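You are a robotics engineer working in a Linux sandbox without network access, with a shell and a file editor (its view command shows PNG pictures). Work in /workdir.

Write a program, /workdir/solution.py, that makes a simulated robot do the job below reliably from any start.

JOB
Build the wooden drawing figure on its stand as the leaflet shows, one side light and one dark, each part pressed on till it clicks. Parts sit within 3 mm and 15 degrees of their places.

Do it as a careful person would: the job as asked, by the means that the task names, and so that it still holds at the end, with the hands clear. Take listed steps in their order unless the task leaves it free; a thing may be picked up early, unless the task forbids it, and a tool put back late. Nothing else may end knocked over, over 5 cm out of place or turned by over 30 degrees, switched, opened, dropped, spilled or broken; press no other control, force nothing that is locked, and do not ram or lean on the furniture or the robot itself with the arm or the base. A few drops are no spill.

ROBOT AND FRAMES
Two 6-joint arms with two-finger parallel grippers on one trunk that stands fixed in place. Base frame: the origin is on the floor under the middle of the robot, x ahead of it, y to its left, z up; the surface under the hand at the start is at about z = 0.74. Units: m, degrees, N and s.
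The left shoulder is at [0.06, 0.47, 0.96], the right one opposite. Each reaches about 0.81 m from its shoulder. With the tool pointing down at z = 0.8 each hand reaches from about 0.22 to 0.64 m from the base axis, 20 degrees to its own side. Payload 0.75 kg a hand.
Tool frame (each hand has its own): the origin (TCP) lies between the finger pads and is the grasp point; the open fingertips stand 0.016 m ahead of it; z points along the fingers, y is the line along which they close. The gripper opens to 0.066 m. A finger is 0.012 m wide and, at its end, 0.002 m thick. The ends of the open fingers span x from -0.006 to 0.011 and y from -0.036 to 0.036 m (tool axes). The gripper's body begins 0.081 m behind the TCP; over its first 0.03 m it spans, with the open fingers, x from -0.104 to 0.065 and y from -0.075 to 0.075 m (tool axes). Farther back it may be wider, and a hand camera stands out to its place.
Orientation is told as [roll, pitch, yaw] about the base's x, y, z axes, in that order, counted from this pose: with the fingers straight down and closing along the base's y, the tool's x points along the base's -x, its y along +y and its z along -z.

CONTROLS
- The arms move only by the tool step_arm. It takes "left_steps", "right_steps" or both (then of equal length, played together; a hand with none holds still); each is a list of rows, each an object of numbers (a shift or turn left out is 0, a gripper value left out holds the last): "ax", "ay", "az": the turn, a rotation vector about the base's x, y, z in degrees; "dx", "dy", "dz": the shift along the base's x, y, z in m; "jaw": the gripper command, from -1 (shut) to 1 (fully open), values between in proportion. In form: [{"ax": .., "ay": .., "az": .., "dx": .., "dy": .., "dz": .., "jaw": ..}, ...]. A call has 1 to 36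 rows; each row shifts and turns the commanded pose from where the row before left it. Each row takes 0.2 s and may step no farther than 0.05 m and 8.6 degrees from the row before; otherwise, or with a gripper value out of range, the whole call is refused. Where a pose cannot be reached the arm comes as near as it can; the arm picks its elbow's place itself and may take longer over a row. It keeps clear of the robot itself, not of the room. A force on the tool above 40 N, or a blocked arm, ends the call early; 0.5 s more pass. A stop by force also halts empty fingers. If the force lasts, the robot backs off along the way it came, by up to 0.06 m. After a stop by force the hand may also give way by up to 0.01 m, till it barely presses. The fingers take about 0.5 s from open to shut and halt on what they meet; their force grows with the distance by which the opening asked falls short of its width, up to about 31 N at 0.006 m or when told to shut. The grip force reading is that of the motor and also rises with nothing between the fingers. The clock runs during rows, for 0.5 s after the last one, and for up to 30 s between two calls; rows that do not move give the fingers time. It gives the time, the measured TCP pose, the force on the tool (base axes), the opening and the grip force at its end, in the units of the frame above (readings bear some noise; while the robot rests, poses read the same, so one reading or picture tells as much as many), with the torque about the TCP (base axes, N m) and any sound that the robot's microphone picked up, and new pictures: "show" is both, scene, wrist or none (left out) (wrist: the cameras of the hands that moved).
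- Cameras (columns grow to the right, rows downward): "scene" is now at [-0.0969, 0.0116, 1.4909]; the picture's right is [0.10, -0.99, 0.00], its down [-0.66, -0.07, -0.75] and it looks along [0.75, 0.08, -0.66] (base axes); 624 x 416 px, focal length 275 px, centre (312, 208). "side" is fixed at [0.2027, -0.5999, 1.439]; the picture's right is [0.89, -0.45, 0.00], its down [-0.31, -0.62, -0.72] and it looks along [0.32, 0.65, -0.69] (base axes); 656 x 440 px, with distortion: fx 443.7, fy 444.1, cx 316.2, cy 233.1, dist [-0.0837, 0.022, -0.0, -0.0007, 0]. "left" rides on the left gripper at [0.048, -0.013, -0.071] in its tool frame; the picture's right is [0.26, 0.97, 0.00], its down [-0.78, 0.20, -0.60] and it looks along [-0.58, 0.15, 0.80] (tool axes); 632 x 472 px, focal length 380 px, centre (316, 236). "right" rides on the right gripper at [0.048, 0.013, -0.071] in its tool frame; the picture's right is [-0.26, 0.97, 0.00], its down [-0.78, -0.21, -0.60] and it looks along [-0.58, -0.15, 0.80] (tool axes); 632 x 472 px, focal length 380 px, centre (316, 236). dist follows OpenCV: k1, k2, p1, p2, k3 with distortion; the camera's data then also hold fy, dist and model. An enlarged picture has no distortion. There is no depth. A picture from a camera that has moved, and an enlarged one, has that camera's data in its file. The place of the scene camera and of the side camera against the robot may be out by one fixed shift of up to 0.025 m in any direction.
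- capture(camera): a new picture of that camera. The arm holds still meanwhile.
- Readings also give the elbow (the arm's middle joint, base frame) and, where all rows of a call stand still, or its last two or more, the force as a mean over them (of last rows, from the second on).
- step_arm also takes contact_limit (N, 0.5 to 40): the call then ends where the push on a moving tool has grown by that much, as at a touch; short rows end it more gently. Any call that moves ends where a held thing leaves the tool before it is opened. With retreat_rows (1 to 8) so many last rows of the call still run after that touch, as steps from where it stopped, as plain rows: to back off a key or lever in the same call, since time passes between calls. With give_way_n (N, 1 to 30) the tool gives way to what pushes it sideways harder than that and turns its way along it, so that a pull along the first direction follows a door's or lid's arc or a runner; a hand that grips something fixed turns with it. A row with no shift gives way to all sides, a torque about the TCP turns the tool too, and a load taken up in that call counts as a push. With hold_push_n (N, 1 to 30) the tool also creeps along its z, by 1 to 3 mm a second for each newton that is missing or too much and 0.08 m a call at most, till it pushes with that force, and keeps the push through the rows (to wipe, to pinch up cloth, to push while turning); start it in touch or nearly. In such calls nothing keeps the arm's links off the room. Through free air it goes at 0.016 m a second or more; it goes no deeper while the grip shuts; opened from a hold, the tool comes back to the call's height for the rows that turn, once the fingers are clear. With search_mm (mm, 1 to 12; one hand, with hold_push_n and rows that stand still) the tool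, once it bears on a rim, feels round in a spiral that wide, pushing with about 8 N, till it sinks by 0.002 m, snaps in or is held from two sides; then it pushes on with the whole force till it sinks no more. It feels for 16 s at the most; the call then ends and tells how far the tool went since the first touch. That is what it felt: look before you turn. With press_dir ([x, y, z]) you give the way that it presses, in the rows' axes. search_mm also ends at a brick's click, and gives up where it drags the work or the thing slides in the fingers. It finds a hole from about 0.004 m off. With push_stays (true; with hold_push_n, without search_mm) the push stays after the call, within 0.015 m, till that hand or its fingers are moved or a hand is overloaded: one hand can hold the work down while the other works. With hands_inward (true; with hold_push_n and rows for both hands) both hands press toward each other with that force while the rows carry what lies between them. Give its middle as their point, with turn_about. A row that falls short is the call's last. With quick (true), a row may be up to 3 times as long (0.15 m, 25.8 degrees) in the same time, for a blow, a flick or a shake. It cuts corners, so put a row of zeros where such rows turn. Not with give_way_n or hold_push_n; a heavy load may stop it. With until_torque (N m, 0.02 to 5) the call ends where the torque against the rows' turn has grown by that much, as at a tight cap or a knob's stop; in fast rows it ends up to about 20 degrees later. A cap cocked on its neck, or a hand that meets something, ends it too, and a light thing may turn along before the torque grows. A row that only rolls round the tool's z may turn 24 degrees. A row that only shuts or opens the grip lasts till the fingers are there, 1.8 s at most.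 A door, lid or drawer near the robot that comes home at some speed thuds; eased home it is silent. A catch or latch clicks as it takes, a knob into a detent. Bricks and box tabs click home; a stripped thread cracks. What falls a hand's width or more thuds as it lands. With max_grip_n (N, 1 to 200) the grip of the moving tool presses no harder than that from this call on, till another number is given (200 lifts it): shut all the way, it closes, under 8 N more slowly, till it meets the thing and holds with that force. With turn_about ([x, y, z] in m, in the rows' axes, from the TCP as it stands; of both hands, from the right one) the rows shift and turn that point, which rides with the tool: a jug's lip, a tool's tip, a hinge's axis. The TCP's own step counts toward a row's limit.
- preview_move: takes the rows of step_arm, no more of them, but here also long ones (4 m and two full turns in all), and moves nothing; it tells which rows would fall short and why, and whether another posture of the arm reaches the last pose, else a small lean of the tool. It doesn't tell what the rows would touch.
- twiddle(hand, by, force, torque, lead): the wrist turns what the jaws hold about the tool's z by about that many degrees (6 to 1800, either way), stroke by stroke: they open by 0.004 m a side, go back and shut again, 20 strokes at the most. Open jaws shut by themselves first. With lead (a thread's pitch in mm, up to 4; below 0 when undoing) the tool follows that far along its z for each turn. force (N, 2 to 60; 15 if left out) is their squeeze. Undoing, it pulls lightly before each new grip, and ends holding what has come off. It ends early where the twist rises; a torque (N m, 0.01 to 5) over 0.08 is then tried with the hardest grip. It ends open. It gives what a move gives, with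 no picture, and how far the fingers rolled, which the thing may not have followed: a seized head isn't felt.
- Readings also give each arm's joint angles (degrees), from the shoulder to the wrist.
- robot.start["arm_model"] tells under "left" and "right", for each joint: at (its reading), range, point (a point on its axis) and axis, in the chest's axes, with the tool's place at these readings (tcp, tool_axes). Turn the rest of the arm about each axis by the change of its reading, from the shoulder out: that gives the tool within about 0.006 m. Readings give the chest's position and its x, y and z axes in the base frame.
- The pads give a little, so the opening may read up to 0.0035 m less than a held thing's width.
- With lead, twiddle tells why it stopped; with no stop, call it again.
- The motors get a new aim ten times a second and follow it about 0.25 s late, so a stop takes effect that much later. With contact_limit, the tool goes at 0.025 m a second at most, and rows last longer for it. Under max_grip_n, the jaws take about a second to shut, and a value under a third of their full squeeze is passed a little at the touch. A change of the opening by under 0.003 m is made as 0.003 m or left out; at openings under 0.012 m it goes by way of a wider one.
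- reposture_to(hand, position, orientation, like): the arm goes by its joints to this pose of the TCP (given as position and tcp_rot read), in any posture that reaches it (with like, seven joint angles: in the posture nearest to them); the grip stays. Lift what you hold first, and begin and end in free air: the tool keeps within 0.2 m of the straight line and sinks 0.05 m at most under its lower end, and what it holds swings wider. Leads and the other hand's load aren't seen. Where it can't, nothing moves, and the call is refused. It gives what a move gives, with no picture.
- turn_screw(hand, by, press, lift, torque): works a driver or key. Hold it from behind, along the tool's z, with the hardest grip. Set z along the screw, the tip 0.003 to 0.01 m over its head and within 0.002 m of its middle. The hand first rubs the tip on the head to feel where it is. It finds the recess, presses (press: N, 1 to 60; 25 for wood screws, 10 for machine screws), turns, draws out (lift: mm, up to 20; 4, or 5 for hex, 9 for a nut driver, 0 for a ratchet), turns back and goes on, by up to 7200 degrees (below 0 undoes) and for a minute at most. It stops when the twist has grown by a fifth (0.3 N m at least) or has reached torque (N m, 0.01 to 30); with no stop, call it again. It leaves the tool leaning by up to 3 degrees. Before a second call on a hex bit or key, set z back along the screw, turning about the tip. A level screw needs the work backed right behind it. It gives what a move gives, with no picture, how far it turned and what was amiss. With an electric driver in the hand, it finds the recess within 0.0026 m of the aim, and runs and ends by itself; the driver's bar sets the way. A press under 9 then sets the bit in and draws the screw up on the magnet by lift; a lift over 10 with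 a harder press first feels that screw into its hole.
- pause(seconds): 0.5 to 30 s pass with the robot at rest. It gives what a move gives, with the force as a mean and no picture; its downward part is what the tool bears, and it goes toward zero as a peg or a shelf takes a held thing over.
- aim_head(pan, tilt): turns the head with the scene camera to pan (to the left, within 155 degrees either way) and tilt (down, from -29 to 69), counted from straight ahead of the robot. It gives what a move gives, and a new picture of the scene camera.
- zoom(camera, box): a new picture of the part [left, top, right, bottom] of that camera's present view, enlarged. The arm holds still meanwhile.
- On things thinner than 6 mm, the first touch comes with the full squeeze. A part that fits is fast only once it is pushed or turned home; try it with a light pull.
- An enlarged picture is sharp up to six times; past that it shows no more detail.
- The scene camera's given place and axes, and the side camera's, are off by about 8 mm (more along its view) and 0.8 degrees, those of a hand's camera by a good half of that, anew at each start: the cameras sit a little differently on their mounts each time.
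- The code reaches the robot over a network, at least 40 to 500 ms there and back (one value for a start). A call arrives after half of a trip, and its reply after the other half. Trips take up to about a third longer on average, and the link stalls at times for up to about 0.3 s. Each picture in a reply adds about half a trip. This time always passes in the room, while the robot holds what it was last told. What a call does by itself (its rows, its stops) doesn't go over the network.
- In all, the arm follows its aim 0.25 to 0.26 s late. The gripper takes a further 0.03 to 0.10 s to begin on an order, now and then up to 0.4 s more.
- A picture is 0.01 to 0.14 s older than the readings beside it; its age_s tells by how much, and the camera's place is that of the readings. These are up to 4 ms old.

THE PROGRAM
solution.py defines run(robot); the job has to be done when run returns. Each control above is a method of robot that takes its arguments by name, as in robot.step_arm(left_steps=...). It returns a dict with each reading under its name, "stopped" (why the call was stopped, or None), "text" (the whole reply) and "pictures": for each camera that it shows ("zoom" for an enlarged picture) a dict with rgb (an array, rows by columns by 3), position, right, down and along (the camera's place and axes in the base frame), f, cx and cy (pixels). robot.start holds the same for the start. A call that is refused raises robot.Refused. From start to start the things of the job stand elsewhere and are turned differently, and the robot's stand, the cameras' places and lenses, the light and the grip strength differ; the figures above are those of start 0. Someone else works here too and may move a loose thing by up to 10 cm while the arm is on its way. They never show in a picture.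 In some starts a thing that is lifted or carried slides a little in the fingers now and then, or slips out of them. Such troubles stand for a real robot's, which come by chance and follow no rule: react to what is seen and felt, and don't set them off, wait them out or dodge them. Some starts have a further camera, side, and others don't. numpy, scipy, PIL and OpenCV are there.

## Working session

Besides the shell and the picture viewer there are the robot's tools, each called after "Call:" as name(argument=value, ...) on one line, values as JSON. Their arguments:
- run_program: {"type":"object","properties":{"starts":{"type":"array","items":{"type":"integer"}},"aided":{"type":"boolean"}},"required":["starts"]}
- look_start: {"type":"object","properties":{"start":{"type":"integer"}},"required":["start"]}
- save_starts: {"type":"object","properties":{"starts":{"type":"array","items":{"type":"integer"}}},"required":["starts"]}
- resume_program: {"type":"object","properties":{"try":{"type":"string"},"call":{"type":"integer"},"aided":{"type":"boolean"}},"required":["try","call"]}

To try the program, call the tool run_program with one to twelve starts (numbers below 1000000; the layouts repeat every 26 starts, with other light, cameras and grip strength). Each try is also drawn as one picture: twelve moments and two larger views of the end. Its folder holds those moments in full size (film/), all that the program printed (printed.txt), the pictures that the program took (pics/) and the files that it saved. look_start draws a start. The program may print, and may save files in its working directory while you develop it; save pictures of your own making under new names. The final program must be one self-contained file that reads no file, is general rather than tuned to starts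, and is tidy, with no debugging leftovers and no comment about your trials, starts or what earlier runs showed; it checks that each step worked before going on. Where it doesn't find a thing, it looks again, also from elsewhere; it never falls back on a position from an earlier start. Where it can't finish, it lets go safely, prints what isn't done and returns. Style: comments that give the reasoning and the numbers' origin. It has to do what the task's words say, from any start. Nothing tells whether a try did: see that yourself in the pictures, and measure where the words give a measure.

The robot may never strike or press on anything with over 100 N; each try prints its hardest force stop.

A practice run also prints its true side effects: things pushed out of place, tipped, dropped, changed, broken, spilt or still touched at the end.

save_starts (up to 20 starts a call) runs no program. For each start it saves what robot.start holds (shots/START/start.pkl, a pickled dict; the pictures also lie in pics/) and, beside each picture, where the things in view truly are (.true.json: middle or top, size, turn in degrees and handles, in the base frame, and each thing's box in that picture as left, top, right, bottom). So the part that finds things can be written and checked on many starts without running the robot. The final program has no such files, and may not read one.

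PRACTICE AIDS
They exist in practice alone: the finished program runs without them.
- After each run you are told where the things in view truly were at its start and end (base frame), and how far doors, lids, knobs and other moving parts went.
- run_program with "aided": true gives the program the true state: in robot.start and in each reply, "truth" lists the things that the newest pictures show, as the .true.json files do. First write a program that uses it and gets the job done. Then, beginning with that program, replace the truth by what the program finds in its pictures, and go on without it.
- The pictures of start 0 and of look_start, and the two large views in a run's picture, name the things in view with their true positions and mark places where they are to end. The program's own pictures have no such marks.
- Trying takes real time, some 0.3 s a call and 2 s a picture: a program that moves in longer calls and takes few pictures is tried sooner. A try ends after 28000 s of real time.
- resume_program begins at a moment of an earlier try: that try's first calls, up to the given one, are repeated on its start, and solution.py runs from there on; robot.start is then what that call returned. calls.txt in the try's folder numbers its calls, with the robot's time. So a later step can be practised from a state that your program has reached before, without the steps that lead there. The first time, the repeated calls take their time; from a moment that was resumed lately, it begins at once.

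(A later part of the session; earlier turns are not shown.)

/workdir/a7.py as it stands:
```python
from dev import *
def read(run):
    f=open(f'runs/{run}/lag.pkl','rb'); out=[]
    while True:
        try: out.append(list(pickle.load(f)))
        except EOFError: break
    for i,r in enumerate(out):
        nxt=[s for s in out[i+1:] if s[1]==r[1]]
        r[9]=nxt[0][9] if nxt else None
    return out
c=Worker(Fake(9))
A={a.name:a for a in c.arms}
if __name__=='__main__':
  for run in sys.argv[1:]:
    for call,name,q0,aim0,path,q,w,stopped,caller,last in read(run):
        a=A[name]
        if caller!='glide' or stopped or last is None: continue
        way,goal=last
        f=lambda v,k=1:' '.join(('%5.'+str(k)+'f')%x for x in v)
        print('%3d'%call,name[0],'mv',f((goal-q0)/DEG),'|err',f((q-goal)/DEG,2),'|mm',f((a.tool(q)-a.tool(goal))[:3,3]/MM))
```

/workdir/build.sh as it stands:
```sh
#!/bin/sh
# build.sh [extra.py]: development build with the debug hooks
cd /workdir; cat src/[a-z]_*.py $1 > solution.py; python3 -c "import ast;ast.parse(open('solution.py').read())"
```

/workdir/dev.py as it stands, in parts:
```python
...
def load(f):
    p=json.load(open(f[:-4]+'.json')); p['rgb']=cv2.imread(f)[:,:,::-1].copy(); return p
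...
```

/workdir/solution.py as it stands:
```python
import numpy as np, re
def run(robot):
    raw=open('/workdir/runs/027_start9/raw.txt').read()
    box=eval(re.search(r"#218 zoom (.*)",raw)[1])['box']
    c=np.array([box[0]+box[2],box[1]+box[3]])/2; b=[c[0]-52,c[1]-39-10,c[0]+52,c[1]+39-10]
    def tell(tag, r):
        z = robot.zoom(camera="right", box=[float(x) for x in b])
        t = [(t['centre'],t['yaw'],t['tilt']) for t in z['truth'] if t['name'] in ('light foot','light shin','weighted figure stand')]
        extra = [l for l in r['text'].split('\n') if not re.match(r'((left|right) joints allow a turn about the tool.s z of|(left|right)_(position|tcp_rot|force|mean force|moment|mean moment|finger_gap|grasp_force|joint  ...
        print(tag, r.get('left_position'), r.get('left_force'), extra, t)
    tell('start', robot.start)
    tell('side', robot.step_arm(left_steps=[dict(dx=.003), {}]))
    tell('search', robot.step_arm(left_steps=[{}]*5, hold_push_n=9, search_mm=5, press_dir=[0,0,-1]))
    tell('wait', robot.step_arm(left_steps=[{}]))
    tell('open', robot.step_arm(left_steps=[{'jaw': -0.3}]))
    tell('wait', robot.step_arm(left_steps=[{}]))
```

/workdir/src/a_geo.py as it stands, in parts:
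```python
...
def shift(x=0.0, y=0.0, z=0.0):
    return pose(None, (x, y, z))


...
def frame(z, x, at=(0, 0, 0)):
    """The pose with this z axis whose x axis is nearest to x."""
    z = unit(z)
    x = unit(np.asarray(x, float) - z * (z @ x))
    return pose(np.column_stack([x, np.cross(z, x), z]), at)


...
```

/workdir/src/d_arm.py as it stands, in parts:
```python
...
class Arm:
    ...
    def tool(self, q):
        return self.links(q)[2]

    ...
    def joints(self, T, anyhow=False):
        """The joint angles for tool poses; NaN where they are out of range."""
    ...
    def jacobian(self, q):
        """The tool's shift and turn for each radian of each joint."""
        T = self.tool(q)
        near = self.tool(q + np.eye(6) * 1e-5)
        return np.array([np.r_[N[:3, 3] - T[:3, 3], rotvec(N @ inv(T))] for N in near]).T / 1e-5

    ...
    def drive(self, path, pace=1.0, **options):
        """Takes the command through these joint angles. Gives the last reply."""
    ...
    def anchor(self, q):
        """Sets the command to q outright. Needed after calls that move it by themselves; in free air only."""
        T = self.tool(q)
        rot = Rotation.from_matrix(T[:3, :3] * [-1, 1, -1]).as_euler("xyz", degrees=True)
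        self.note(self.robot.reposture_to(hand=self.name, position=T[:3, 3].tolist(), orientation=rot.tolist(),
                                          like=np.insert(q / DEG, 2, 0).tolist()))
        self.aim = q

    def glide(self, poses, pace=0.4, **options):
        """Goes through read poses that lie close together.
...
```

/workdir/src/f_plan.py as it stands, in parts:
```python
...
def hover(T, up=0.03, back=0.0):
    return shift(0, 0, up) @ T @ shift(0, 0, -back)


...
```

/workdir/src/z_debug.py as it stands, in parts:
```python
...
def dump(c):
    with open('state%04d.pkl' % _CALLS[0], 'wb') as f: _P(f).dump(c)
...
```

Call:
resume_program(try="027_start9", call=219, aided=true)

```text
start 9: the program ran to its end; ended at 309 s after 11 calls; force stops 0; side effects: none; picture: runs/029_start9/film.png
truly, at the start (base frame, m): weighted figure stand middle [0.462, -0.03, 0.83], turned -90.0 degrees; light foot middle [0.285, 0.026, 0.749], turned 89.0 degrees; light shin middle [0.411, 0.124, 0.757], turned 6.0 degrees; light thigh middle [0.275, 0.228, 0.75], turned -178.0 degrees; dark foot middle [0.358, -0.121, 0.758], turned -168.0 degrees; dark shin middle [0.417, -0.161, 0.757], turned -87.0 degrees; dark thigh middle [0.501, -0.19, 0.759], turned -164.0 degrees; hips middle [0.473, 0.3, 0.755], turned 169.0 degrees; chest middle [0.459, -0.365, 0.755], turned -32.0 degrees; head middle [0.527, 0.19, 0.772], turned -90.0 degrees; light upper arm middle [0.555, -0.025, 0.757], turned -25.0 degrees; light forearm middle [0.478, 0.175, 0.755], turned 28.0 degrees; light hand middle [0.559, 0.232, 0.755], turned 118.0 degrees; dark upper arm middle [0.366, -0.049, 0.757], turned 86.0 degrees; dark forearm middle [0.386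, -0.232, 0.755], turned 3.0 degrees; dark hand middle [0.302, -0.053, 0.746], turned 36.0 degrees
truly, at the end (base frame, m): weighted figure stand middle [0.462, -0.031, 0.83], turned -92.0 degrees; light foot middle [0.453, -0.012, 0.781], turned -88.0 degrees; light shin middle [0.484, -0.044, 0.783], turned -23.0 degrees; light thigh middle [0.275, 0.228, 0.75], turned -178.0 degrees; dark foot middle [0.452, -0.049, 0.781], turned -95.0 degrees; dark shin middle [0.417, -0.161, 0.757], turned -87.0 degrees; dark thigh middle [0.501, -0.19, 0.759], turned -164.0 degrees; hips middle [0.473, 0.3, 0.755], turned 169.0 degrees; chest middle [0.459, -0.365, 0.755], turned -32.0 degrees; head middle [0.527, 0.19, 0.772], turned -90.0 degrees; light upper arm middle [0.555, -0.026, 0.757], turned -25.0 degrees; light forearm middle [0.479, 0.175, 0.755], turned 28.0 degrees; light hand middle [0.559, 0.232, 0.755], turned 118.0 degrees; dark upper arm middle [0.367, -0.049, 0.757], turned 86.0 degrees; dark forearm middle [0.386, -0.232, 0.755], turned 3.0 degrees; dark hand middle [0.302, -0.053, 0.746], turned 36.0 degrees
start [0.4523, -0.009, 0.8226] [-8.8, 5.2, 5.1] ['taken'] [([0.462, -0.031, 0.83], -92.0, 0), ([0.453, -0.013, 0.781], -88.0, 0), ([0.464, -0.012, 0.827], 78.0, 0)]
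side [0.4553, -0.0092, 0.8234] [-7.0, 4.6, 4.5] ['time_s: 287.8'] [([0.462, -0.031, 0.83], -92.0, 0), ([0.453, -0.013, 0.781], -88.0, 0), ([0.466, -0.013, 0.828], 78.0, 0)]
search [0.4575, -0.0155, 0.8079] [7.0, -5.1, 6.5] ['time_s: 305.5', 'the left tool went since the first touch: [0.0019, -0.0047, -0.0121]'] [([0.462, -0.031, 0.83], -92.0, 0), ([0.453, -0.012, 0.781], -88.0, 0), ([0.47, -0.021, 0.824], 78.0, 14)]
wait [0.4575, -0.0155, 0.8079] [6.5, -4.5, 6.4] ['time_s: 306.4'] [([0.462, -0.031, 0.83], -92.0, 0), ([0.453, -0.012, 0.781], -88.0, 0), ([0.47, -0.021, 0.824], 78.0, 14)]
open [0.4548, -0.0102, 0.7946] [1.1, -2.5, 3.6] ['time_s: 307.6'] [([0.462, -0.031, 0.83], -92.0, 0), ([0.453, -0.012, 0.781], -88.0, 0), ([0.484, -0.044, 0.783], -23.0, 107)]
wait [0.4548, -0.01, 0.7944] [1.7, -1.5, 3.0] ['time_s: 308.5'] [([0.462, -0.031, 0.83], -92.0, 0), ([0.453, -0.012, 0.781], -88.0, 0), ([0.484, -0.044, 0.783], -23.0, 107)]
```

```bash
cd /workdir
cat > a8.py <<'EOF'
from a7 import *
# oracle fits of the lead per joint
for run in ('027_start4','027_start8','027_start9'):
  R=read(run)
  for name,a in A.items():
    rows=[]
    for call,n,q0,aim0,path,q,w,stopped,caller,last in R:
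        if n!=name or stopped or w or caller not in('glide','go'): continue
        prev=path[-3] if caller=='go' and len(path)>2 else aim0
        mv=q-q0 if caller=='glide' and len(path)==2 else path[-1]-(path[-3] if len(path)>2 else aim0)
        if caller=='glide' and last is not None and np.abs((a.tool(q)-a.tool(last[1]))[2,3])>.004: continue
        way=np.sign(mv)*(np.abs(mv)>.25*DEG)
        rows.append((call,caller=='go',way,(path[-1]-q-a.lag(q,way))/DEG,(a.lag(q,1)-a.lag(q,0))/DEG,q))
    if len(rows)<10: continue
    way=np.array([r[2] for r in rows]); res=np.array([r[3] for r in rows]); play=np.array([r[4] for r in rows]); go=np.array([r[1] for r in rows])
    print(run,name,len(rows))
    for j in range(6):
        s=''
        for g in (0,1):
          for w in (-1,1):
            m=(way[:,j]==w)&(go==g)
            s+=' | %s w%+d n%2d %5.2f sd %.2f'%('go' if g else 'gl',w,m.sum(),res[m,j].mean() if m.any() else 0,res[m,j].std() if m.any() else 0)
        print('  j',j,'play %.2f'%play[:,j].mean(),s)
EOF
export OMP_NUM_THREADS=1 OPENBLAS_NUM_THREADS=1; python3 a8.py
```

```text
027_start4 left 27
  j 0 play 0.30  | gl w-1 n 3  0.05 sd 0.09 | gl w+1 n 7  0.05 sd 0.08 | go w-1 n 2  0.09 sd 0.10 | go w+1 n 4 -0.10 sd 0.15
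  j 1 play 0.68  | gl w-1 n 5 -0.11 sd 0.12 | gl w+1 n15  0.11 sd 0.16 | go w-1 n 1 -0.15 sd 0.00 | go w+1 n 5 -0.14 sd 0.17
  j 2 play 0.43  | gl w-1 n 7 -0.08 sd 0.24 | gl w+1 n 7 -0.05 sd 0.15 | go w-1 n 2  0.03 sd 0.14 | go w+1 n 4  0.30 sd 0.22
  j 3 play 0.16  | gl w-1 n 8 -0.03 sd 0.18 | gl w+1 n13  0.12 sd 0.33 | go w-1 n 2  0.15 sd 0.17 | go w+1 n 4 -0.06 sd 0.23
  j 4 play 0.14  | gl w-1 n13  0.01 sd 0.18 | gl w+1 n 6 -0.17 sd 0.20 | go w-1 n 5 -0.15 sd 0.23 | go w+1 n 1 -0.27 sd 0.00
  j 5 play 0.28  | gl w-1 n13 -0.05 sd 0.27 | gl w+1 n 7  0.08 sd 0.16 | go w-1 n 3 -0.02 sd 0.13 | go w+1 n 3 -0.02 sd 0.15
027_start4 right 23
  j 0 play 0.30  | gl w-1 n 0  0.00 sd 0.00 | gl w+1 n 8  0.01 sd 0.11 | go w-1 n 3  0.05 sd 0.10 | go w+1 n 2  0.10 sd 0.09
  j 1 play 0.81  | gl w-1 n 5 -0.23 sd 0.38 | gl w+1 n11  0.01 sd 0.12 | go w-1 n 0  0.00 sd 0.00 | go w+1 n 5  0.05 sd 0.25
  j 2 play 0.49  | gl w-1 n 7  0.01 sd 0.36 | gl w+1 n 7 -0.22 sd 0.32 | go w-1 n 3 -0.56 sd 0.48 | go w+1 n 2 -0.01 sd 0.03
  j 3 play 0.16  | gl w-1 n 4 -0.16 sd 0.30 | gl w+1 n10 -0.03 sd 0.30 | go w-1 n 2  0.08 sd 0.00 | go w+1 n 3  0.09 sd 0.40
  j 4 play 0.14  | gl w-1 n12 -0.04 sd 0.27 | gl w+1 n 3 -0.15 sd 0.23 | go w-1 n 3 -0.07 sd 0.21 | go w+1 n 2  0.34 sd 0.28
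  j 5 play 0.28  | gl w-1 n 8  0.32 sd 0.21 | gl w+1 n 5  0.06 sd 0.38 | go w-1 n 3  0.07 sd 0.34 | go w+1 n 2  0.07 sd 0.03
027_start8 right 18
  j 0 play 0.30  | gl w-1 n 5 -0.08 sd 0.52 | gl w+1 n 3  0.05 sd 0.13 | go w-1 n 1  0.17 sd 0.00 | go w+1 n 2 -0.10 sd 0.00
  j 1 play 0.64  | gl w-1 n 5 -0.06 sd 0.18 | gl w+1 n 8  0.12 sd 0.17 | go w-1 n 0  0.00 sd 0.00 | go w+1 n 4  0.28 sd 0.16
  j 2 play 0.41  | gl w-1 n 6 -0.33 sd 0.25 | gl w+1 n 6 -0.18 sd 0.25 | go w-1 n 1 -0.47 sd 0.00 | go w+1 n 3 -0.52 sd 0.06
  j 3 play 0.16  | gl w-1 n 8  0.07 sd 0.32 | gl w+1 n 6  0.15 sd 0.17 | go w-1 n 2 -0.04 sd 0.23 | go w+1 n 2 -0.09 sd 0.01
  j 4 play 0.14  | gl w-1 n 8  0.09 sd 0.23 | gl w+1 n 5 -0.15 sd 0.18 | go w-1 n 4  0.04 sd 0.14 | go w+1 n 0  0.00 sd 0.00
  j 5 play 0.28  | gl w-1 n 7 -0.27 sd 0.20 | gl w+1 n 6  0.01 sd 0.20 | go w-1 n 1  0.26 sd 0.00 | go w+1 n 3 -0.12 sd 0.31
027_start9 left 65
  j 0 play 0.30  | gl w-1 n11 -0.11 sd 0.09 | gl w+1 n 8 -0.13 sd 0.09 | go w-1 n 3  0.43 sd 0.02 | go w+1 n 7 -0.29 sd 0.23
  j 1 play 0.78  | gl w-1 n13 -0.16 sd 0.14 | gl w+1 n38  0.04 sd 0.18 | go w-1 n 4  0.21 sd 0.20 | go w+1 n 6 -0.11 sd 0.19
  j 2 play 0.47  | gl w-1 n22 -0.15 sd 0.24 | gl w+1 n19 -0.26 sd 0.28 | go w-1 n 4 -0.10 sd 0.21 | go w+1 n 6 -0.37 sd 0.31
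  j 3 play 0.16  | gl w-1 n18 -0.10 sd 0.33 | gl w+1 n22 -0.25 sd 0.33 | go w-1 n 6 -0.04 sd 0.19 | go w+1 n 4 -0.02 sd 0.14
  j 4 play 0.14  | gl w-1 n27  0.07 sd 0.26 | gl w+1 n17  0.05 sd 0.10 | go w-1 n 9  0.10 sd 0.29 | go w+1 n 1  0.47 sd 0.00
  j 5 play 0.28  | gl w-1 n26  0.24 sd 0.41 | gl w+1 n19  0.20 sd 0.42 | go w-1 n 4 -0.11 sd 0.39 | go w+1 n 6  0.03 sd 0.29
027_start9 right 18
  j 0 play 0.30  | gl w-1 n 1  0.13 sd 0.00 | gl w+1 n 4  0.03 sd 0.03 | go w-1 n 2 -0.04 sd 0.20 | go w+1 n 3 -0.15 sd 0.05
  j 1 play 0.69  | gl w-1 n 3 -0.14 sd 0.04 | gl w+1 n 9 -0.02 sd 0.22 | go w-1 n 2 -0.06 sd 0.00 | go w+1 n 3 -0.22 sd 0.23
  j 2 play 0.45  | gl w-1 n 6  0.02 sd 0.23 | gl w+1 n 3  0.09 sd 0.07 | go w-1 n 3  0.13 sd 0.31 | go w+1 n 2  0.11 sd 0.25
  j 3 play 0.16  | gl w-1 n 4  0.09 sd 0.18 | gl w+1 n 8  0.16 sd 0.30 | go w-1 n 2  0.11 sd 0.04 | go w+1 n 3 -0.03 sd 0.20
  j 4 play 0.14  | gl w-1 n 6  0.01 sd 0.07 | gl w+1 n 3 -0.18 sd 0.13 | go w-1 n 4  0.04 sd 0.07 | go w+1 n 1 -0.21 sd 0.00
  j 5 play 0.28  | gl w-1 n 9 -0.20 sd 0.27 | gl w+1 n 3 -0.23 sd 0.16 | go w-1 n 3  0.04 sd 0.23 | go w+1 n 2 -0.27 sd 0.23
```

```bash
cd /workdir && for r in 027_start9 027_start4 026_start9 026_start7; do echo == $r; grep -E "lower|push|sight|snap|pop|STEP|BUILT|tips [-0-9.]+$" runs/$r/log.txt | cut -d' ' -f1,4- | sed 's/inhand.*//' | awk '/lower (26|20|15)/{next}{print}' | cut -c1-100 | head -60; done
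```

```text
== 027_start9
c9 STEP light foot left 25.91 False False [-2.2 -1.3 -9.7] [-8.4 -4.8 2.6]
c34 STEP light foot left 6.55 False False [6.6 3.8 -6.4] [-5.6 -3.2 -7.7]
c55 STEP light foot left 5.44 True False [0.1 -6.9 -7.2] [-0.1 7.2 -6.9]
c74 sight [-16.0 3.7 40.9] [-2.7 1.0 0.5] 
c79 sight [0.8 0.7 19.6] [0.1 0.7 -1.1] 
c81 lower 10.50 [0.6 -1.3 10.0] [-7.8 6.6 4.1] [1.1 -0.6 1.3]
c84 sight [1.0 -0.9 10.2] [-0.3 0.2 0.8] 
c85 lower 5.00 [1.8 -0.5 7.5] [-9.3 6.3 6.1] [1.4 0.2 0.1]
c86 lower 0.00 [4.0 1.7 7.4] [-8.8 6.0 8.2] [0.5 1.5 -1.5]
c89 lower 10.50 [0.0 0.4 8.3] [-8.9 7.9 4.0] [0.8 0.5 1.5]
c92 sight [0.5 0.6 8.9] [0.0 -0.3 -0.4] 
c93 lower 5.00 [-0.3 -0.1 3.9] [0.4 0.1 3.1] [0.8 0.3 1.5]
c94 lower 0.00 [1.0 0.9 2.8] [-6.3 5.5 7.9] [0.4 0.7 0.1]
c97 sight [0.4 0.2 3.1] [0.2 0.2 1.0] 
c97 tips -2.44
c98 push 4 [0.1 0.3 2.6] [-8.8 8.6 12.9] 42.60
c99 push 7 [0.1 0.2 2.4] [-7.1 7.9 16.3] 42.60
c100 push 10 [0.1 0.1 2.2] [-5.0 6.5 18.9] 42.60
c101 push 13 [0.1 0.1 2.1] [-5.6 6.5 23.6] 42.60
c102 push 16 [0.1 0.2 2.0] [-6.6 7.7 26.2] 42.60
c109 sight [0.6 0.0 1.4] [2.2 -1.6 3.2] 
c109 tips 0.90
c110 push 4 [0.3 -0.3 0.9] [-8.5 8.4 9.4] 42.60
c111 push 7 [0.9 -0.0 0.2] [-9.0 9.7 14.0] 42.60
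c112 reply step_arm None ['heard: snap']
c112 push 10 [0.2 -0.1 -0.8] [-7.2 6.2 14.1] 42.60
c115 BUILT light foot 0
c115 STEP dark foot right 5.75 True False [0.0 7.7 -6.4] [0.0 -6.4 -7.7]
c136 sight [18.7 3.0 31.1] [0.6 4.9 -1.5] 
c141 sight [-0.1 0.1 19.7] [-0.1 0.5 -0.8] 
c143 lower 10.50 [-0.7 -0.3 9.2] [0.7 0.1 3.4] [-0.1 -0.3 1.5]
c146 sight [-1.3 -0.4 9.3] [-0.1 -0.7 1.7] 
c147 lower 5.00 [0.7 0.4 7.0] [9.6 6.1 -6.8] [-0.3 0.0 0.5]
c148 lower 0.00 [-0.3 0.2 1.0] [-6.7 -6.3 5.4] [-0.4 -0.1 -0.1]
c151 sight [2.5 1.3 -0.3] [0.4 -4.4 3.6] 
c151 tips 0.92
c152 push 4 [2.2 1.8 -0.6] [-9.1 -7.2 10.7] 42.60
c153 push 7 [2.1 1.9 -0.8] [-9.9 -8.1 16.2] 42.60
c154 push 10 [2.1 2.0 -0.8] [-4.0 -5.7 18.3] 42.60
c155 push 13 [2.1 2.1 -0.8] [-4.5 -5.9 22.0] 42.60
c156 push 16 [2.1 2.1 -0.7] [-2.1 -5.5 24.7] 42.60
c163 sight [2.0 0.2 0.9] [0.7 -7.1 -3.4] 
c163 tips 1.69
c164 push 4 [2.1 0.3 0.6] [7.2 5.4 0.6] 42.60
c165 push 7 [2.0 0.6 0.1] [6.7 5.4 3.0] 42.60
c166 push 10 [2.1 0.4 -0.1] [3.8 4.5 4.6] 42.60
c167 reply step_arm None ['heard: snap']
c167 push 13 [2.1 0.4 -0.7] [6.0 5.5 7.8] 42.60
c170 BUILT dark foot 0
c170 STEP light shin left 0.00 True False [-0.0 -9.4 -3.4] [0.1 3.4 -9.4]
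c189 sight [14.2 20.8 40.8] [0.5 -1.6 -1.4] 
c194 sight [0.7 -0.4 18.1] [0.2 -0.8 1.3] 
c196 lower 10.50 [-1.2 0.1 9.1] [-8.6 4.9 5.2] [1.5 0.8 0.9]
c199 sight [-0.7 -0.4 9.7] [0.4 -0.0 -0.2] 
c200 lower 5.00 [0.4 -0.4 6.2] [-9.6 6.5 6.7] [1.3 1.0 0.3]
c201 lower 0.00 [0.8 -1.5 6.4] [-7.4 4.4 8.1] [1.1 1.5 -1.5]
c204 lower 10.50 [1.1 0.8 9.3] [-6.0 4.3 5.5] [0.3 0.0 1.3]
c207 sight [1.4 0.8 9.5] [0.3 0.1 0.4] 
c210 lower 10.50 [0.2 -1.4 12.8] [0.5 -1.4 3.7] [0.1 0.6 0.2]
c213 sight [0.8 -1.6 12.7] [0.1 -0.6 0.1] 
== 027_start4
c11 STEP light foot left 8.90 False False [3.5 6.0 -7.2] [3.6 6.2 6.9]
c32 STEP light foot left 4.92 True False [-0.1 -7.0 -7.2] [0.0 7.2 -7.0]
c50 sight [-14.8 -2.7 43.8] [0.8 -1.0 3.5] 
c55 sight [1.3 -0.4 20.3] [0.8 0.6 -3.6] 
c57 lower 10.50 [-1.1 -2.0 9.4] [-1.8 0.8 2.7] [1.2 -1.0 1.0]
c60 sight [-2.3 -2.3 8.8] [-0.4 0.6 0.4] 
c63 lower 10.50 [0.7 1.6 11.8] [-1.9 0.4 3.7] [-0.4 0.1 -0.7]
c66 sight [-0.2 0.0 10.4] [-0.1 0.4 0.1] 
c67 lower 5.00 [0.3 -0.0 6.8] [0.5 -2.3 5.5] [-0.3 0.3 -1.5]
c68 lower 0.00 [0.4 0.3 1.6] [-6.4 2.5 4.3] [-0.5 0.5 -1.5]
c71 sight [-0.8 -0.2 0.6] [0.6 2.4 1.0] 
c71 tips 0.12
c72 reply step_arm None ['heard: snap']
c72 push 4 [0.2 -0.0 -0.3] [-6.0 4.0 11.8] 42.50
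c75 BUILT light foot 0
c75 STEP dark foot right 5.31 False False [-0.0 -0.0 -10.0] [-8.7 5.0 -0.0]
c101 STEP dark foot right 4.84 True False [-0.0 7.7 -6.4] [0.0 -6.4 -7.7]
c119 sight [19.7 2.2 37.0] [0.5 9.2 5.4] 
c124 sight [1.1 -1.2 17.4] [-0.5 -7.9 6.0] 
c126 lower 10.50 [-1.0 -0.7 11.1] [-6.6 -9.3 5.9] [1.2 0.6 0.9]
c129 sight [-0.6 -0.7 13.2] [-0.8 1.8 1.9] 
c130 lower 5.00 [-2.6 1.1 8.5] [-7.2 -9.2 5.4] [0.7 -0.6 -0.9]
c131 lower 0.00 [-0.0 4.1 5.3] [3.1 3.1 4.4] [-1.3 -0.5 -1.5]
== 026_start9
== 026_start7
c9 STEP stand right 0.03 True False [0.0 2.6 -9.7] [0.0 9.7 2.6]
c31 STEP light foot right 29.15 False True [6.8 -1.4 -7.2] [-7.2 0.7 -6.9]
```

```bash
cd /workdir && cat > a8.py <<'EOF'
from a7 import *
import re
data=[]
for run in ('027_start4','027_start8','027_start9'):
  R=read(run)
  skip={int(m) for m in re.findall(r'^c(\d+) \S+ \S+ (?:lower [50]\.00|put down)',open(f'runs/{run}/log.txt').read(),re.M)}
  for name,a in A.items():
    rows=[]
    for call,n,q0,aim0,path,q,w,stopped,caller,last in R:
        if n!=name or stopped or w or caller!='glide' or call in skip or last is None: continue
        way,goal=last
        rows.append((call,way,path[-1]-q-a.lag(goal,way),np.abs(goal-q0),a.jacobian(q)[:3],len(path)))
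    data.append(rows)
for g,gp in ((0,0),(.1,0),(.2,0),(.3,0),(.45,0),(.2,.05),(.2,.1),(.2,.2)):
    out=[]
    for rows in data:
        trim=np.zeros(6); play=np.zeros(6)
        for call,way,res,mv,J,n in rows:
            e=res-(trim+way*play)*(way!=0)
            if n==2 and mv.max()<4*DEG: out.append(J@e/MM)
            m=mv>.15*DEG
            e=np.clip(e,-.6*DEG,.6*DEG)
            trim+=g*e*m; play+=gp*e*way*m
    out=np.array(out); print(g,gp,len(out),np.sqrt((out**2).mean(0)),np.percentile(np.linalg.norm(out[:,:2],axis=1),(50,80,90)))
EOF
export OMP_NUM_THREADS=1 OPENBLAS_NUM_THREADS=1; python3 a8.py
```

```text
0 0 61 [1.15 0.99 1.5 ] [1.26 1.91 2.45]
0.1 0 61 [0.82 1.02 1.28] [0.84 1.51 2.33]
0.2 0 61 [0.83 1.06 1.26] [0.99 1.61 2.12]
0.3 0 61 [0.84 1.08 1.25] [1.11 1.65 2.23]
0.45 0 61 [0.86 1.09 1.25] [1.19 1.69 2.17]
0.2 0.05 61 [0.85 1.02 1.29] [0.95 1.56 2.1 ]
0.2 0.1 61 [0.89 1.01 1.38] [1.07 1.64 1.95]
0.2 0.2 61 [0.97 1.01 1.48] [1.13 1.66 1.92]
```

```bash
cd /workdir && cat > e11.py <<'EOF'
def run(robot):
    arms=[Arm(robot,'left'),Arm(robot,'right')]
    for a in arms: a.anchor(a.joints(shift(*a.shoulder + (0.22, 0.04 * a.side, 0.1)) @ ry(np.pi)))
    rnd=np.random.default_rng(1); rec=[]
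    for a,flip in ((arms[0],-1),(arms[1],1)):
        s=a.side
        T=frame((0,-s*.94,-.34),(0,-s*.34*flip,.94*flip),(.44,.02*s,.97))
        q=a.joints(T); print(q/DEG)
        a.drive([q+a.lag(q,np.sign(q-a.q))])
        for rep in range(12):
            a.glide([hover(T,.012)])
            a.glide([shift(*rnd.normal(0,.001,3))@T])
            for kind in ('centre','hold','hold','j0','j2','j1','j1'):
                q0=a.q.copy(); way=np.zeros(6); dq=np.zeros(6)
                if kind[0]=='j':
                    j=int(kind[1]); dq[j]=(.35 if j==1 else rnd.choice((-1,1))*.15)*DEG; way=np.sign(dq)
                aim=q0+dq+a.lag(q0,way)
                a.drive([aim],.4)
                rec.append((a.name,kind,q0,dq,aim,a.q.copy(),a.force))
        a.anchor(a.joints(shift(*a.shoulder + (0.22, 0.04 * a.side, 0.1)) @ ry(np.pi)))
    pickle.dump(rec,open('rec.pkl','wb'))
EOF
./build.sh e11.py
```

```text
(no output)
```

Call:
run_program(starts=[9,4])

```text
start 9: the program ran to its end; ended at 218 s after 222 calls; force stops 0; side effects: none; picture: runs/030_start9/film.png
truly, at the start (base frame, m): weighted figure stand middle [0.462, -0.03, 0.83], turned -90.0 degrees; light foot middle [0.285, 0.026, 0.749], turned 89.0 degrees; light shin middle [0.411, 0.124, 0.757], turned 6.0 degrees; light thigh middle [0.275, 0.228, 0.75], turned -178.0 degrees; dark foot middle [0.358, -0.121, 0.758], turned -168.0 degrees; dark shin middle [0.417, -0.161, 0.757], turned -87.0 degrees; dark thigh middle [0.501, -0.19, 0.759], turned -164.0 degrees; hips middle [0.473, 0.3, 0.755], turned 169.0 degrees; chest middle [0.459, -0.365, 0.755], turned -32.0 degrees; head middle [0.527, 0.19, 0.772], turned -90.0 degrees; light upper arm middle [0.555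, -0.025, 0.757], turned -25.0 degrees; light forearm middle [0.478, 0.175, 0.755], turned 28.0 degrees; light hand middle [0.559, 0.232, 0.755], turned 118.0 degrees; dark upper arm middle [0.366, -0.049, 0.757], turned 86.0 degrees; dark forearm middle [0.386, -0.232, 0.755], turned 3.0 degrees; dark hand middle [0.302, -0.053, 0.746], turned 36.0 degrees
truly, at the end (base frame, m): weighted figure stand middle [0.462, -0.03, 0.83], turned -90.0 degrees; light foot middle [0.285, 0.026, 0.749], turned 89.0 degrees; light shin middle [0.411, 0.124, 0.757], turned 6.0 degrees; light thigh middle [0.275, 0.228, 0.75], turned -178.0 degrees; dark foot middle [0.358, -0.121, 0.758], turned -168.0 degrees; dark shin middle [0.417, -0.161, 0.757], turned -87.0 degrees; dark thigh middle [0.501, -0.19, 0.759], turned -164.0 degrees; hips middle [0.473, 0.3, 0.755], turned 169.0 degrees; chest middle [0.459, -0.365, 0.755], turned -32.0 degrees; head middle [0.527, 0.19, 0.772], turned -90.0 degrees; light upper arm middle [0.555, -0.025, 0.757], turned -25.0 degrees; light forearm middle [0.478, 0.175, 0.755], turned 28.0 degrees; light hand middle [0.559, 0.232, 0.755], turned 118.0 degrees; dark upper arm middle [0.366, -0.049, 0.757], turned 86.0 degrees; dark forearm middle [0.386, -0.232, 0.755], turned 3.0 degrees; dark hand middle [0.302, -0.053, 0.746], turned 36.0 degrees
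[  34.58   30.25   90.01   88.17   50.77 -113.37]
[34.6  30.27 89.98 88.16 50.76 66.65]

start 4: the program ran to its end; ended at 257 s after 222 calls; force stops 0; side effects: none; picture: runs/030_start4/film.png
truly, at the start (base frame, m): weighted figure stand middle [0.462, 0.07, 0.83], turned -90.0 degrees; light foot middle [0.348, 0.091, 0.758], turned -30.0 degrees; light shin middle [0.276, 0.313, 0.749], turned 112.0 degrees; light thigh middle [0.461, 0.21, 0.759], turned 131.0 degrees; dark foot middle [0.364, -0.023, 0.758], turned -10.0 degrees; dark shin middle [0.358, -0.073, 0.757], turned 19.0 degrees; dark thigh middle [0.324, -0.189, 0.759], turned 162.0 degrees; hips middle [0.562, 0.096, 0.764], turned 89.0 degrees; chest middle [0.442, -0.283, 0.755], turned 171.0 degrees; head middle [0.527, 0.29, 0.772], turned -90.0 degrees; light upper arm middle [0.587, 0.017, 0.748], turned -50.0 degrees; light forearm middle [0.412, 0.322, 0.755], turned -14.0 degrees; light hand middle [0.349, 0.346, 0.755], turned 24.0 degrees; dark upper arm middle [0.428, -0.046, 0.757], turned -46.0 degrees; dark forearm middle [0.467, -0.099, 0.755], turned -2.0 degrees; dark hand middle [0.61, 0.095, 0.746], turned 132.0 degrees
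truly, at the end (base frame, m): weighted figure stand middle [0.462, 0.07, 0.83], turned -90.0 degrees; light foot middle [0.348, 0.091, 0.758], turned -30.0 degrees; light shin middle [0.276, 0.313, 0.749], turned 112.0 degrees; light thigh middle [0.461, 0.21, 0.759], turned 131.0 degrees; dark foot middle [0.364, -0.023, 0.758], turned -10.0 degrees; dark shin middle [0.358, -0.073, 0.757], turned 19.0 degrees; dark thigh middle [0.324, -0.189, 0.759], turned 162.0 degrees; hips middle [0.562, 0.096, 0.764], turned 89.0 degrees; chest middle [0.442, -0.283, 0.755], turned 171.0 degrees; head middle [0.527, 0.29, 0.772], turned -90.0 degrees; light upper arm middle [0.587, 0.017, 0.748], turned -50.0 degrees; light forearm middle [0.412, 0.322, 0.755], turned -14.0 degrees; light hand middle [0.349, 0.346, 0.755], turned 24.0 degrees; dark upper arm middle [0.428, -0.046, 0.757], turned -46.0 degrees; dark forearm middle [0.467, -0.099, 0.755], turned -2.0 degrees; dark hand middle [0.61, 0.095, 0.746], turned 132.0 degrees
[  34.59   30.26   89.99   88.17   50.76 -113.36]
[34.59 30.26 89.99 88.17 50.76 66.64]
```

```bash
cd /workdir && cat > a9.py <<'EOF'
from a7 import *
for run in sys.argv[1:]:
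  rec=pickle.load(open(f'runs/{run}/rec.pkl','rb'))
  for name,a in A.items():
    print(run,name)
    for i,kind in enumerate(('centre','hold','hold','j0','j2','j1','j1')):
        rs=[r for r in rec if r[0]==name][i::7]
        e=np.array([r[5]-r[2]-r[3] for r in rs]); J=a.jacobian(rs[0][2])[:3]
        if kind in('j0','j2'): e[:,int(kind[1])]*=np.sign([r[3][int(kind[1])] for r in rs])
        lat=e.copy(); 
        if kind=='j1': lat[:,1]=0
        print('  %-6s'%kind,'mean',(e.mean(0)/DEG),'sd',(e.std(0)/DEG),'mm rms',np.sqrt(((lat@J.T/MM)**2).mean(0)),'F',np.mean([r[6] for r in rs],0).round(1))
print(J/MM*DEG)
EOF
export OMP_NUM_THREADS=1 OPENBLAS_NUM_THREADS=1; python3 a9.py 030_start9 030_start4
```

```text
030_start9 left
  centre mean [ 0.    0.05  0.02  0.04  0.1  -0.03] sd [0.02 0.05 0.07 0.1  0.1  0.1 ] mm rms [0.45 0.16 0.56] F [ 1.6 -1.4 -1. ]
  hold   mean [ 0.   -0.01  0.02  0.11 -0.   -0.02] sd [0.01 0.02 0.04 0.14 0.05 0.09] mm rms [0.1  0.12 0.35] F [ 2.3 -1.6 -0.4]
  hold   mean [-0.    0.    0.    0.03  0.02 -0.02] sd [0.02 0.02 0.03 0.09 0.05 0.07] mm rms [0.11 0.1  0.13] F [ 1.8 -1.5 -0.7]
  j0     mean [-0.05 -0.01  0.01  0.1   0.07 -0.01] sd [0.07 0.05 0.08 0.13 0.07 0.09] mm rms [0.73 0.54 0.45] F [ 0.4 -0.4 -0.5]
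  j2     mean [-0.01  0.01  0.11 -0.06  0.05  0.03] sd [0.02 0.04 0.18 0.17 0.09 0.15] mm rms [0.89 0.58 1.72] F [ 0.  -0.6 -1. ]
  j1     mean [-0.    0.06  0.01 -0.06  0.03  0.12] sd [0.02 0.19 0.11 0.19 0.1  0.23] mm rms [0.4  0.18 0.69] F [-4.9  3.1  2.1]
  j1     mean [-0.01  0.1  -0.04 -0.03  0.07 -0.03] sd [0.03 0.14 0.1  0.19 0.08 0.26] mm rms [0.29 0.26 0.7 ] F [-4.2  2.6  2.1]
030_start9 right
  centre mean [-0.01  0.04  0.09 -0.03  0.06  0.17] sd [0.03 0.05 0.1  0.13 0.09 0.15] mm rms [0.47 0.33 1.09] F [ 2.5  1.9 -2.1]
  hold   mean [ 0.   -0.01  0.01 -0.03 -0.01  0.  ] sd [0.01 0.03 0.05 0.15 0.07 0.12] mm rms [0.15 0.09 0.26] F [ 2.5  1.4 -1.3]
  hold   mean [-0.   -0.   -0.01 -0.03  0.03  0.02] sd [0.01 0.02 0.03 0.04 0.05 0.03] mm rms [0.09 0.03 0.09] F [ 2.2  1.8 -1.2]
  j0     mean [-0.06 -0.02  0.05 -0.09 -0.06  0.15] sd [0.06 0.04 0.07 0.12 0.09 0.2 ] mm rms [0.71 0.82 0.49] F [ 1.1  0.9 -1.7]
  j2     mean [-0.01  0.02  0.09  0.1   0.08 -0.08] sd [0.03 0.02 0.19 0.09 0.08 0.15] mm rms [0.85 0.45 1.31] F [ 1.5  1.2 -0.8]
  j1     mean [ 0.   -0.12  0.03  0.03  0.02 -0.04] sd [0.02 0.11 0.09 0.19 0.08 0.19] mm rms [0.33 0.27 0.62] F [-2.4 -1.2  2.6]
  j1     mean [ 0.01 -0.15  0.02 -0.07  0.   -0.02] sd [0.02 0.11 0.08 0.11 0.06 0.11] mm rms [0.23 0.16 0.48] F [-1.8 -1.2  2.8]
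030_start4 left
  centre mean [ 0.01  0.03  0.03  0.13 -0.   -0.09] sd [0.03 0.04 0.06 0.14 0.09 0.1 ] mm rms [0.21 0.22 0.28] F [ 1.6 -1.7 -0.9]
  hold   mean [-0.    0.   -0.01  0.01  0.01  0.  ] sd [0.01 0.02 0.03 0.07 0.04 0.05] mm rms [0.08 0.07 0.13] F [ 0.6 -0.6 -1.2]
  hold   mean [ 0.01 -0.01 -0.   -0.   -0.01  0.01] sd [0.02 0.03 0.06 0.06 0.07 0.04] mm rms [0.04 0.06 0.1 ] F [ 0.1  0.1 -1.4]
  j0     mean [-0.06 -0.    0.    0.03  0.09 -0.02] sd [0.06 0.04 0.06 0.12 0.09 0.08] mm rms [0.57 0.53 0.28] F [ 1.  -0.7 -0.4]
  j2     mean [-0.   -0.01 -0.06  0.04  0.01  0.01] sd [0.04 0.04 0.11 0.13 0.05 0.15] mm rms [0.5  0.4  0.82] F [ 0.8 -0.7 -0.8]
  j1     mean [ 0.   -0.   -0.01 -0.04  0.04  0.18] sd [0.02 0.09 0.05 0.14 0.08 0.16] mm rms [0.32 0.21 0.47] F [-4.4  2.8  2.7]
  j1     mean [-0.    0.01 -0.01  0.06  0.01 -0.07] sd [0.02 0.11 0.05 0.17 0.09 0.27] mm rms [0.19 0.17 0.5 ] F [-3.9  2.4  2.6]
030_start4 right
  centre mean [ 0.    0.04  0.05 -0.02 -0.01  0.06] sd [0.01 0.04 0.05 0.16 0.06 0.25] mm rms [0.32 0.14 0.97] F [ 2.   1.7 -1.7]
  hold   mean [-0.   -0.   -0.02 -0.03  0.01  0.  ] sd [0.02 0.03 0.05 0.07 0.07 0.07] mm rms [0.07 0.06 0.12] F [ 3.1  1.9 -1. ]
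  hold   mean [ 0.   -0.01  0.   -0.01 -0.    0.  ] sd [0.02 0.03 0.05 0.08 0.06 0.08] mm rms [0.07 0.07 0.11] F [ 3.6  2.  -1.3]
  j0     mean [-0.09 -0.02  0.03 -0.01 -0.1  -0.03] sd [0.07 0.03 0.06 0.1  0.06 0.09] mm rms [1.05 0.92 0.15] F [ 2.8  1.5 -1.5]
  j2     mean [-0.01  0.    0.08  0.13  0.05 -0.17] sd [0.03 0.03 0.17 0.13 0.07 0.14] mm rms [0.6  0.41 1.07] F [ 2.2  1.6 -0.5]
  j1     mean [ 0.   -0.16  0.04 -0.03  0.02 -0.01] sd [0.02 0.1  0.09 0.15 0.06 0.14] mm rms [0.4  0.32 0.75] F [-2.8 -1.9  2.7]
  j1     mean [ 0.01 -0.1   0.03 -0.   -0.03 -0.07] sd [0.02 0.11 0.07 0.08 0.04 0.06] mm rms [0.21 0.17 0.49] F [-2.8 -1.9  2.9]
[[-7.89  0.11 -3.15  1.07 -3.2   0.  ]
 [ 6.63  0.08 -2.19  0.85  0.46  0.  ]
 [ 0.   -9.94 -6.37  2.33  1.31  0.  ]]
```

```bash
cd /workdir && grep -h "reply" runs/*/log.txt 2>/dev/null | cut -d' ' -f4- | sed 's/[0-9.]\+/N/g' | sort | uniq -c | sort -rn | cut -c1-420 | head -20; grep -l "commanded pose is now" runs/*/raw.txt
```

```text
     41 reply step_arm None ["right joints allow a turn about the tool's z of: [N, -N]"]
      5 reply step_arm None ['heard: snap']
      1 step_arm None ["left joints allow a turn about the tool's z of: [N, -N]"]
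      1 reply step_arm stopped in row N (right hand): the force on the tool passed its limit at N N (the readings are from after the stop); the commanded pose is now the measured one ['stops so far: N, the hardest at N N', 'stopped in row N (right hand): the force on the tool passed its limit at N N (the readings are from after the stop); the commanded pose is now the measured one']
      1 reply step_arm None ['left hand out of reach, approached as far as the arm can: row N (row N: joint N at its end (N is at the shoulder); short by N m and N degrees)']
      1 reply step_arm None ['heard: pop']
      1 reply step_arm None ["right hand out of reach, approached as far as the arm can: row N (row N: the arm would meet the robot's body; short by N m and N degrees)"]
      1 reply step_arm None ["left joints allow a turn about the tool's z of: [N, -N]"]
runs/026_start4/raw.txt
```

```bash
cd /workdir && n=$(grep -n "commanded pose is now" runs/026_start4/raw.txt | head -1 | cut -d: -f1); sed -n "$((n-28)),$((n+60))p" runs/026_start4/raw.txt | grep -E "^#|right_(pos|force|joint)|stop" | cut -c1-250; cat t1.py
```

```text
#162 step_arm {'right_steps': ('1 rows', [0, 0, 0], 0.5606060606060606)} 
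right_position: [0.4476, 0.052, 0.7861]
right_force: [7.8, 7.1, -0.8]
right_joint angles: [45.7, 56.2, 0.0, 61.5, 44.0, 38.8, -73.7]
stops so far: 1, the hardest at 40 N
stopped in row 1 (right hand): the force on the tool passed its limit at 40 N (the readings are from after the stop); the commanded pose is now the measured one
from dev import *
for s in map(int,sys.argv[1:]):
  c=cell(f'states/start{s}/state.pkl'); out=[]; t0=time.time(); n=0
  for name in ORDER:
    if name not in c.things: c.things[name]=Thing(name,shift(.4,.36 if 'light' in name else -.36+.05*len(c.things)%2*0,TABLE)@RESTS[name][0])
  c.site=c.choose_site(); c.placed=c.site is c.things['stand'].T
  def do(nm,st,tag=''):
    t=c.things[nm]; out.append('%s%s:%s%.0f%s'%(tag,''.join(w[:2] for w in nm.split()),st.arm.name[0],st.cost,'' if st.final else '>(%.2f,%.2f,%s%s)'%(*st.goal[:2,3],'u' if st.goal[2,2]>.9 else 'l','R' if st.rough else '')))
    t.T=st.goal
    if not st.final: c.moved.add(nm)
  for name in ([] if c.placed else ['stand'])+ORDER:
    if name=='light shin':
        while (nm:=c.hemmed_in()):
            st=c.detour(nm); c.moved.add(nm)
            if st: do(nm,st,'H')
    for k in range(8):
        try: nm,st=c.next_step(name)
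        except Setback as e: out.append('FAIL '+str(e)); c.things[name].T=c.site@seat_of(name); break
        do(nm,st)
        if st.final: break
    else: out.append('LOOP'); c.things[name].T=c.site@seat_of(name)
    if name=='stand': c.placed=True
    else: c.built.append(name)
  print(s,'%.0fs'%(time.time()-t0),c.site[:2,3],len(out),' '.join(out),flush=True)
```

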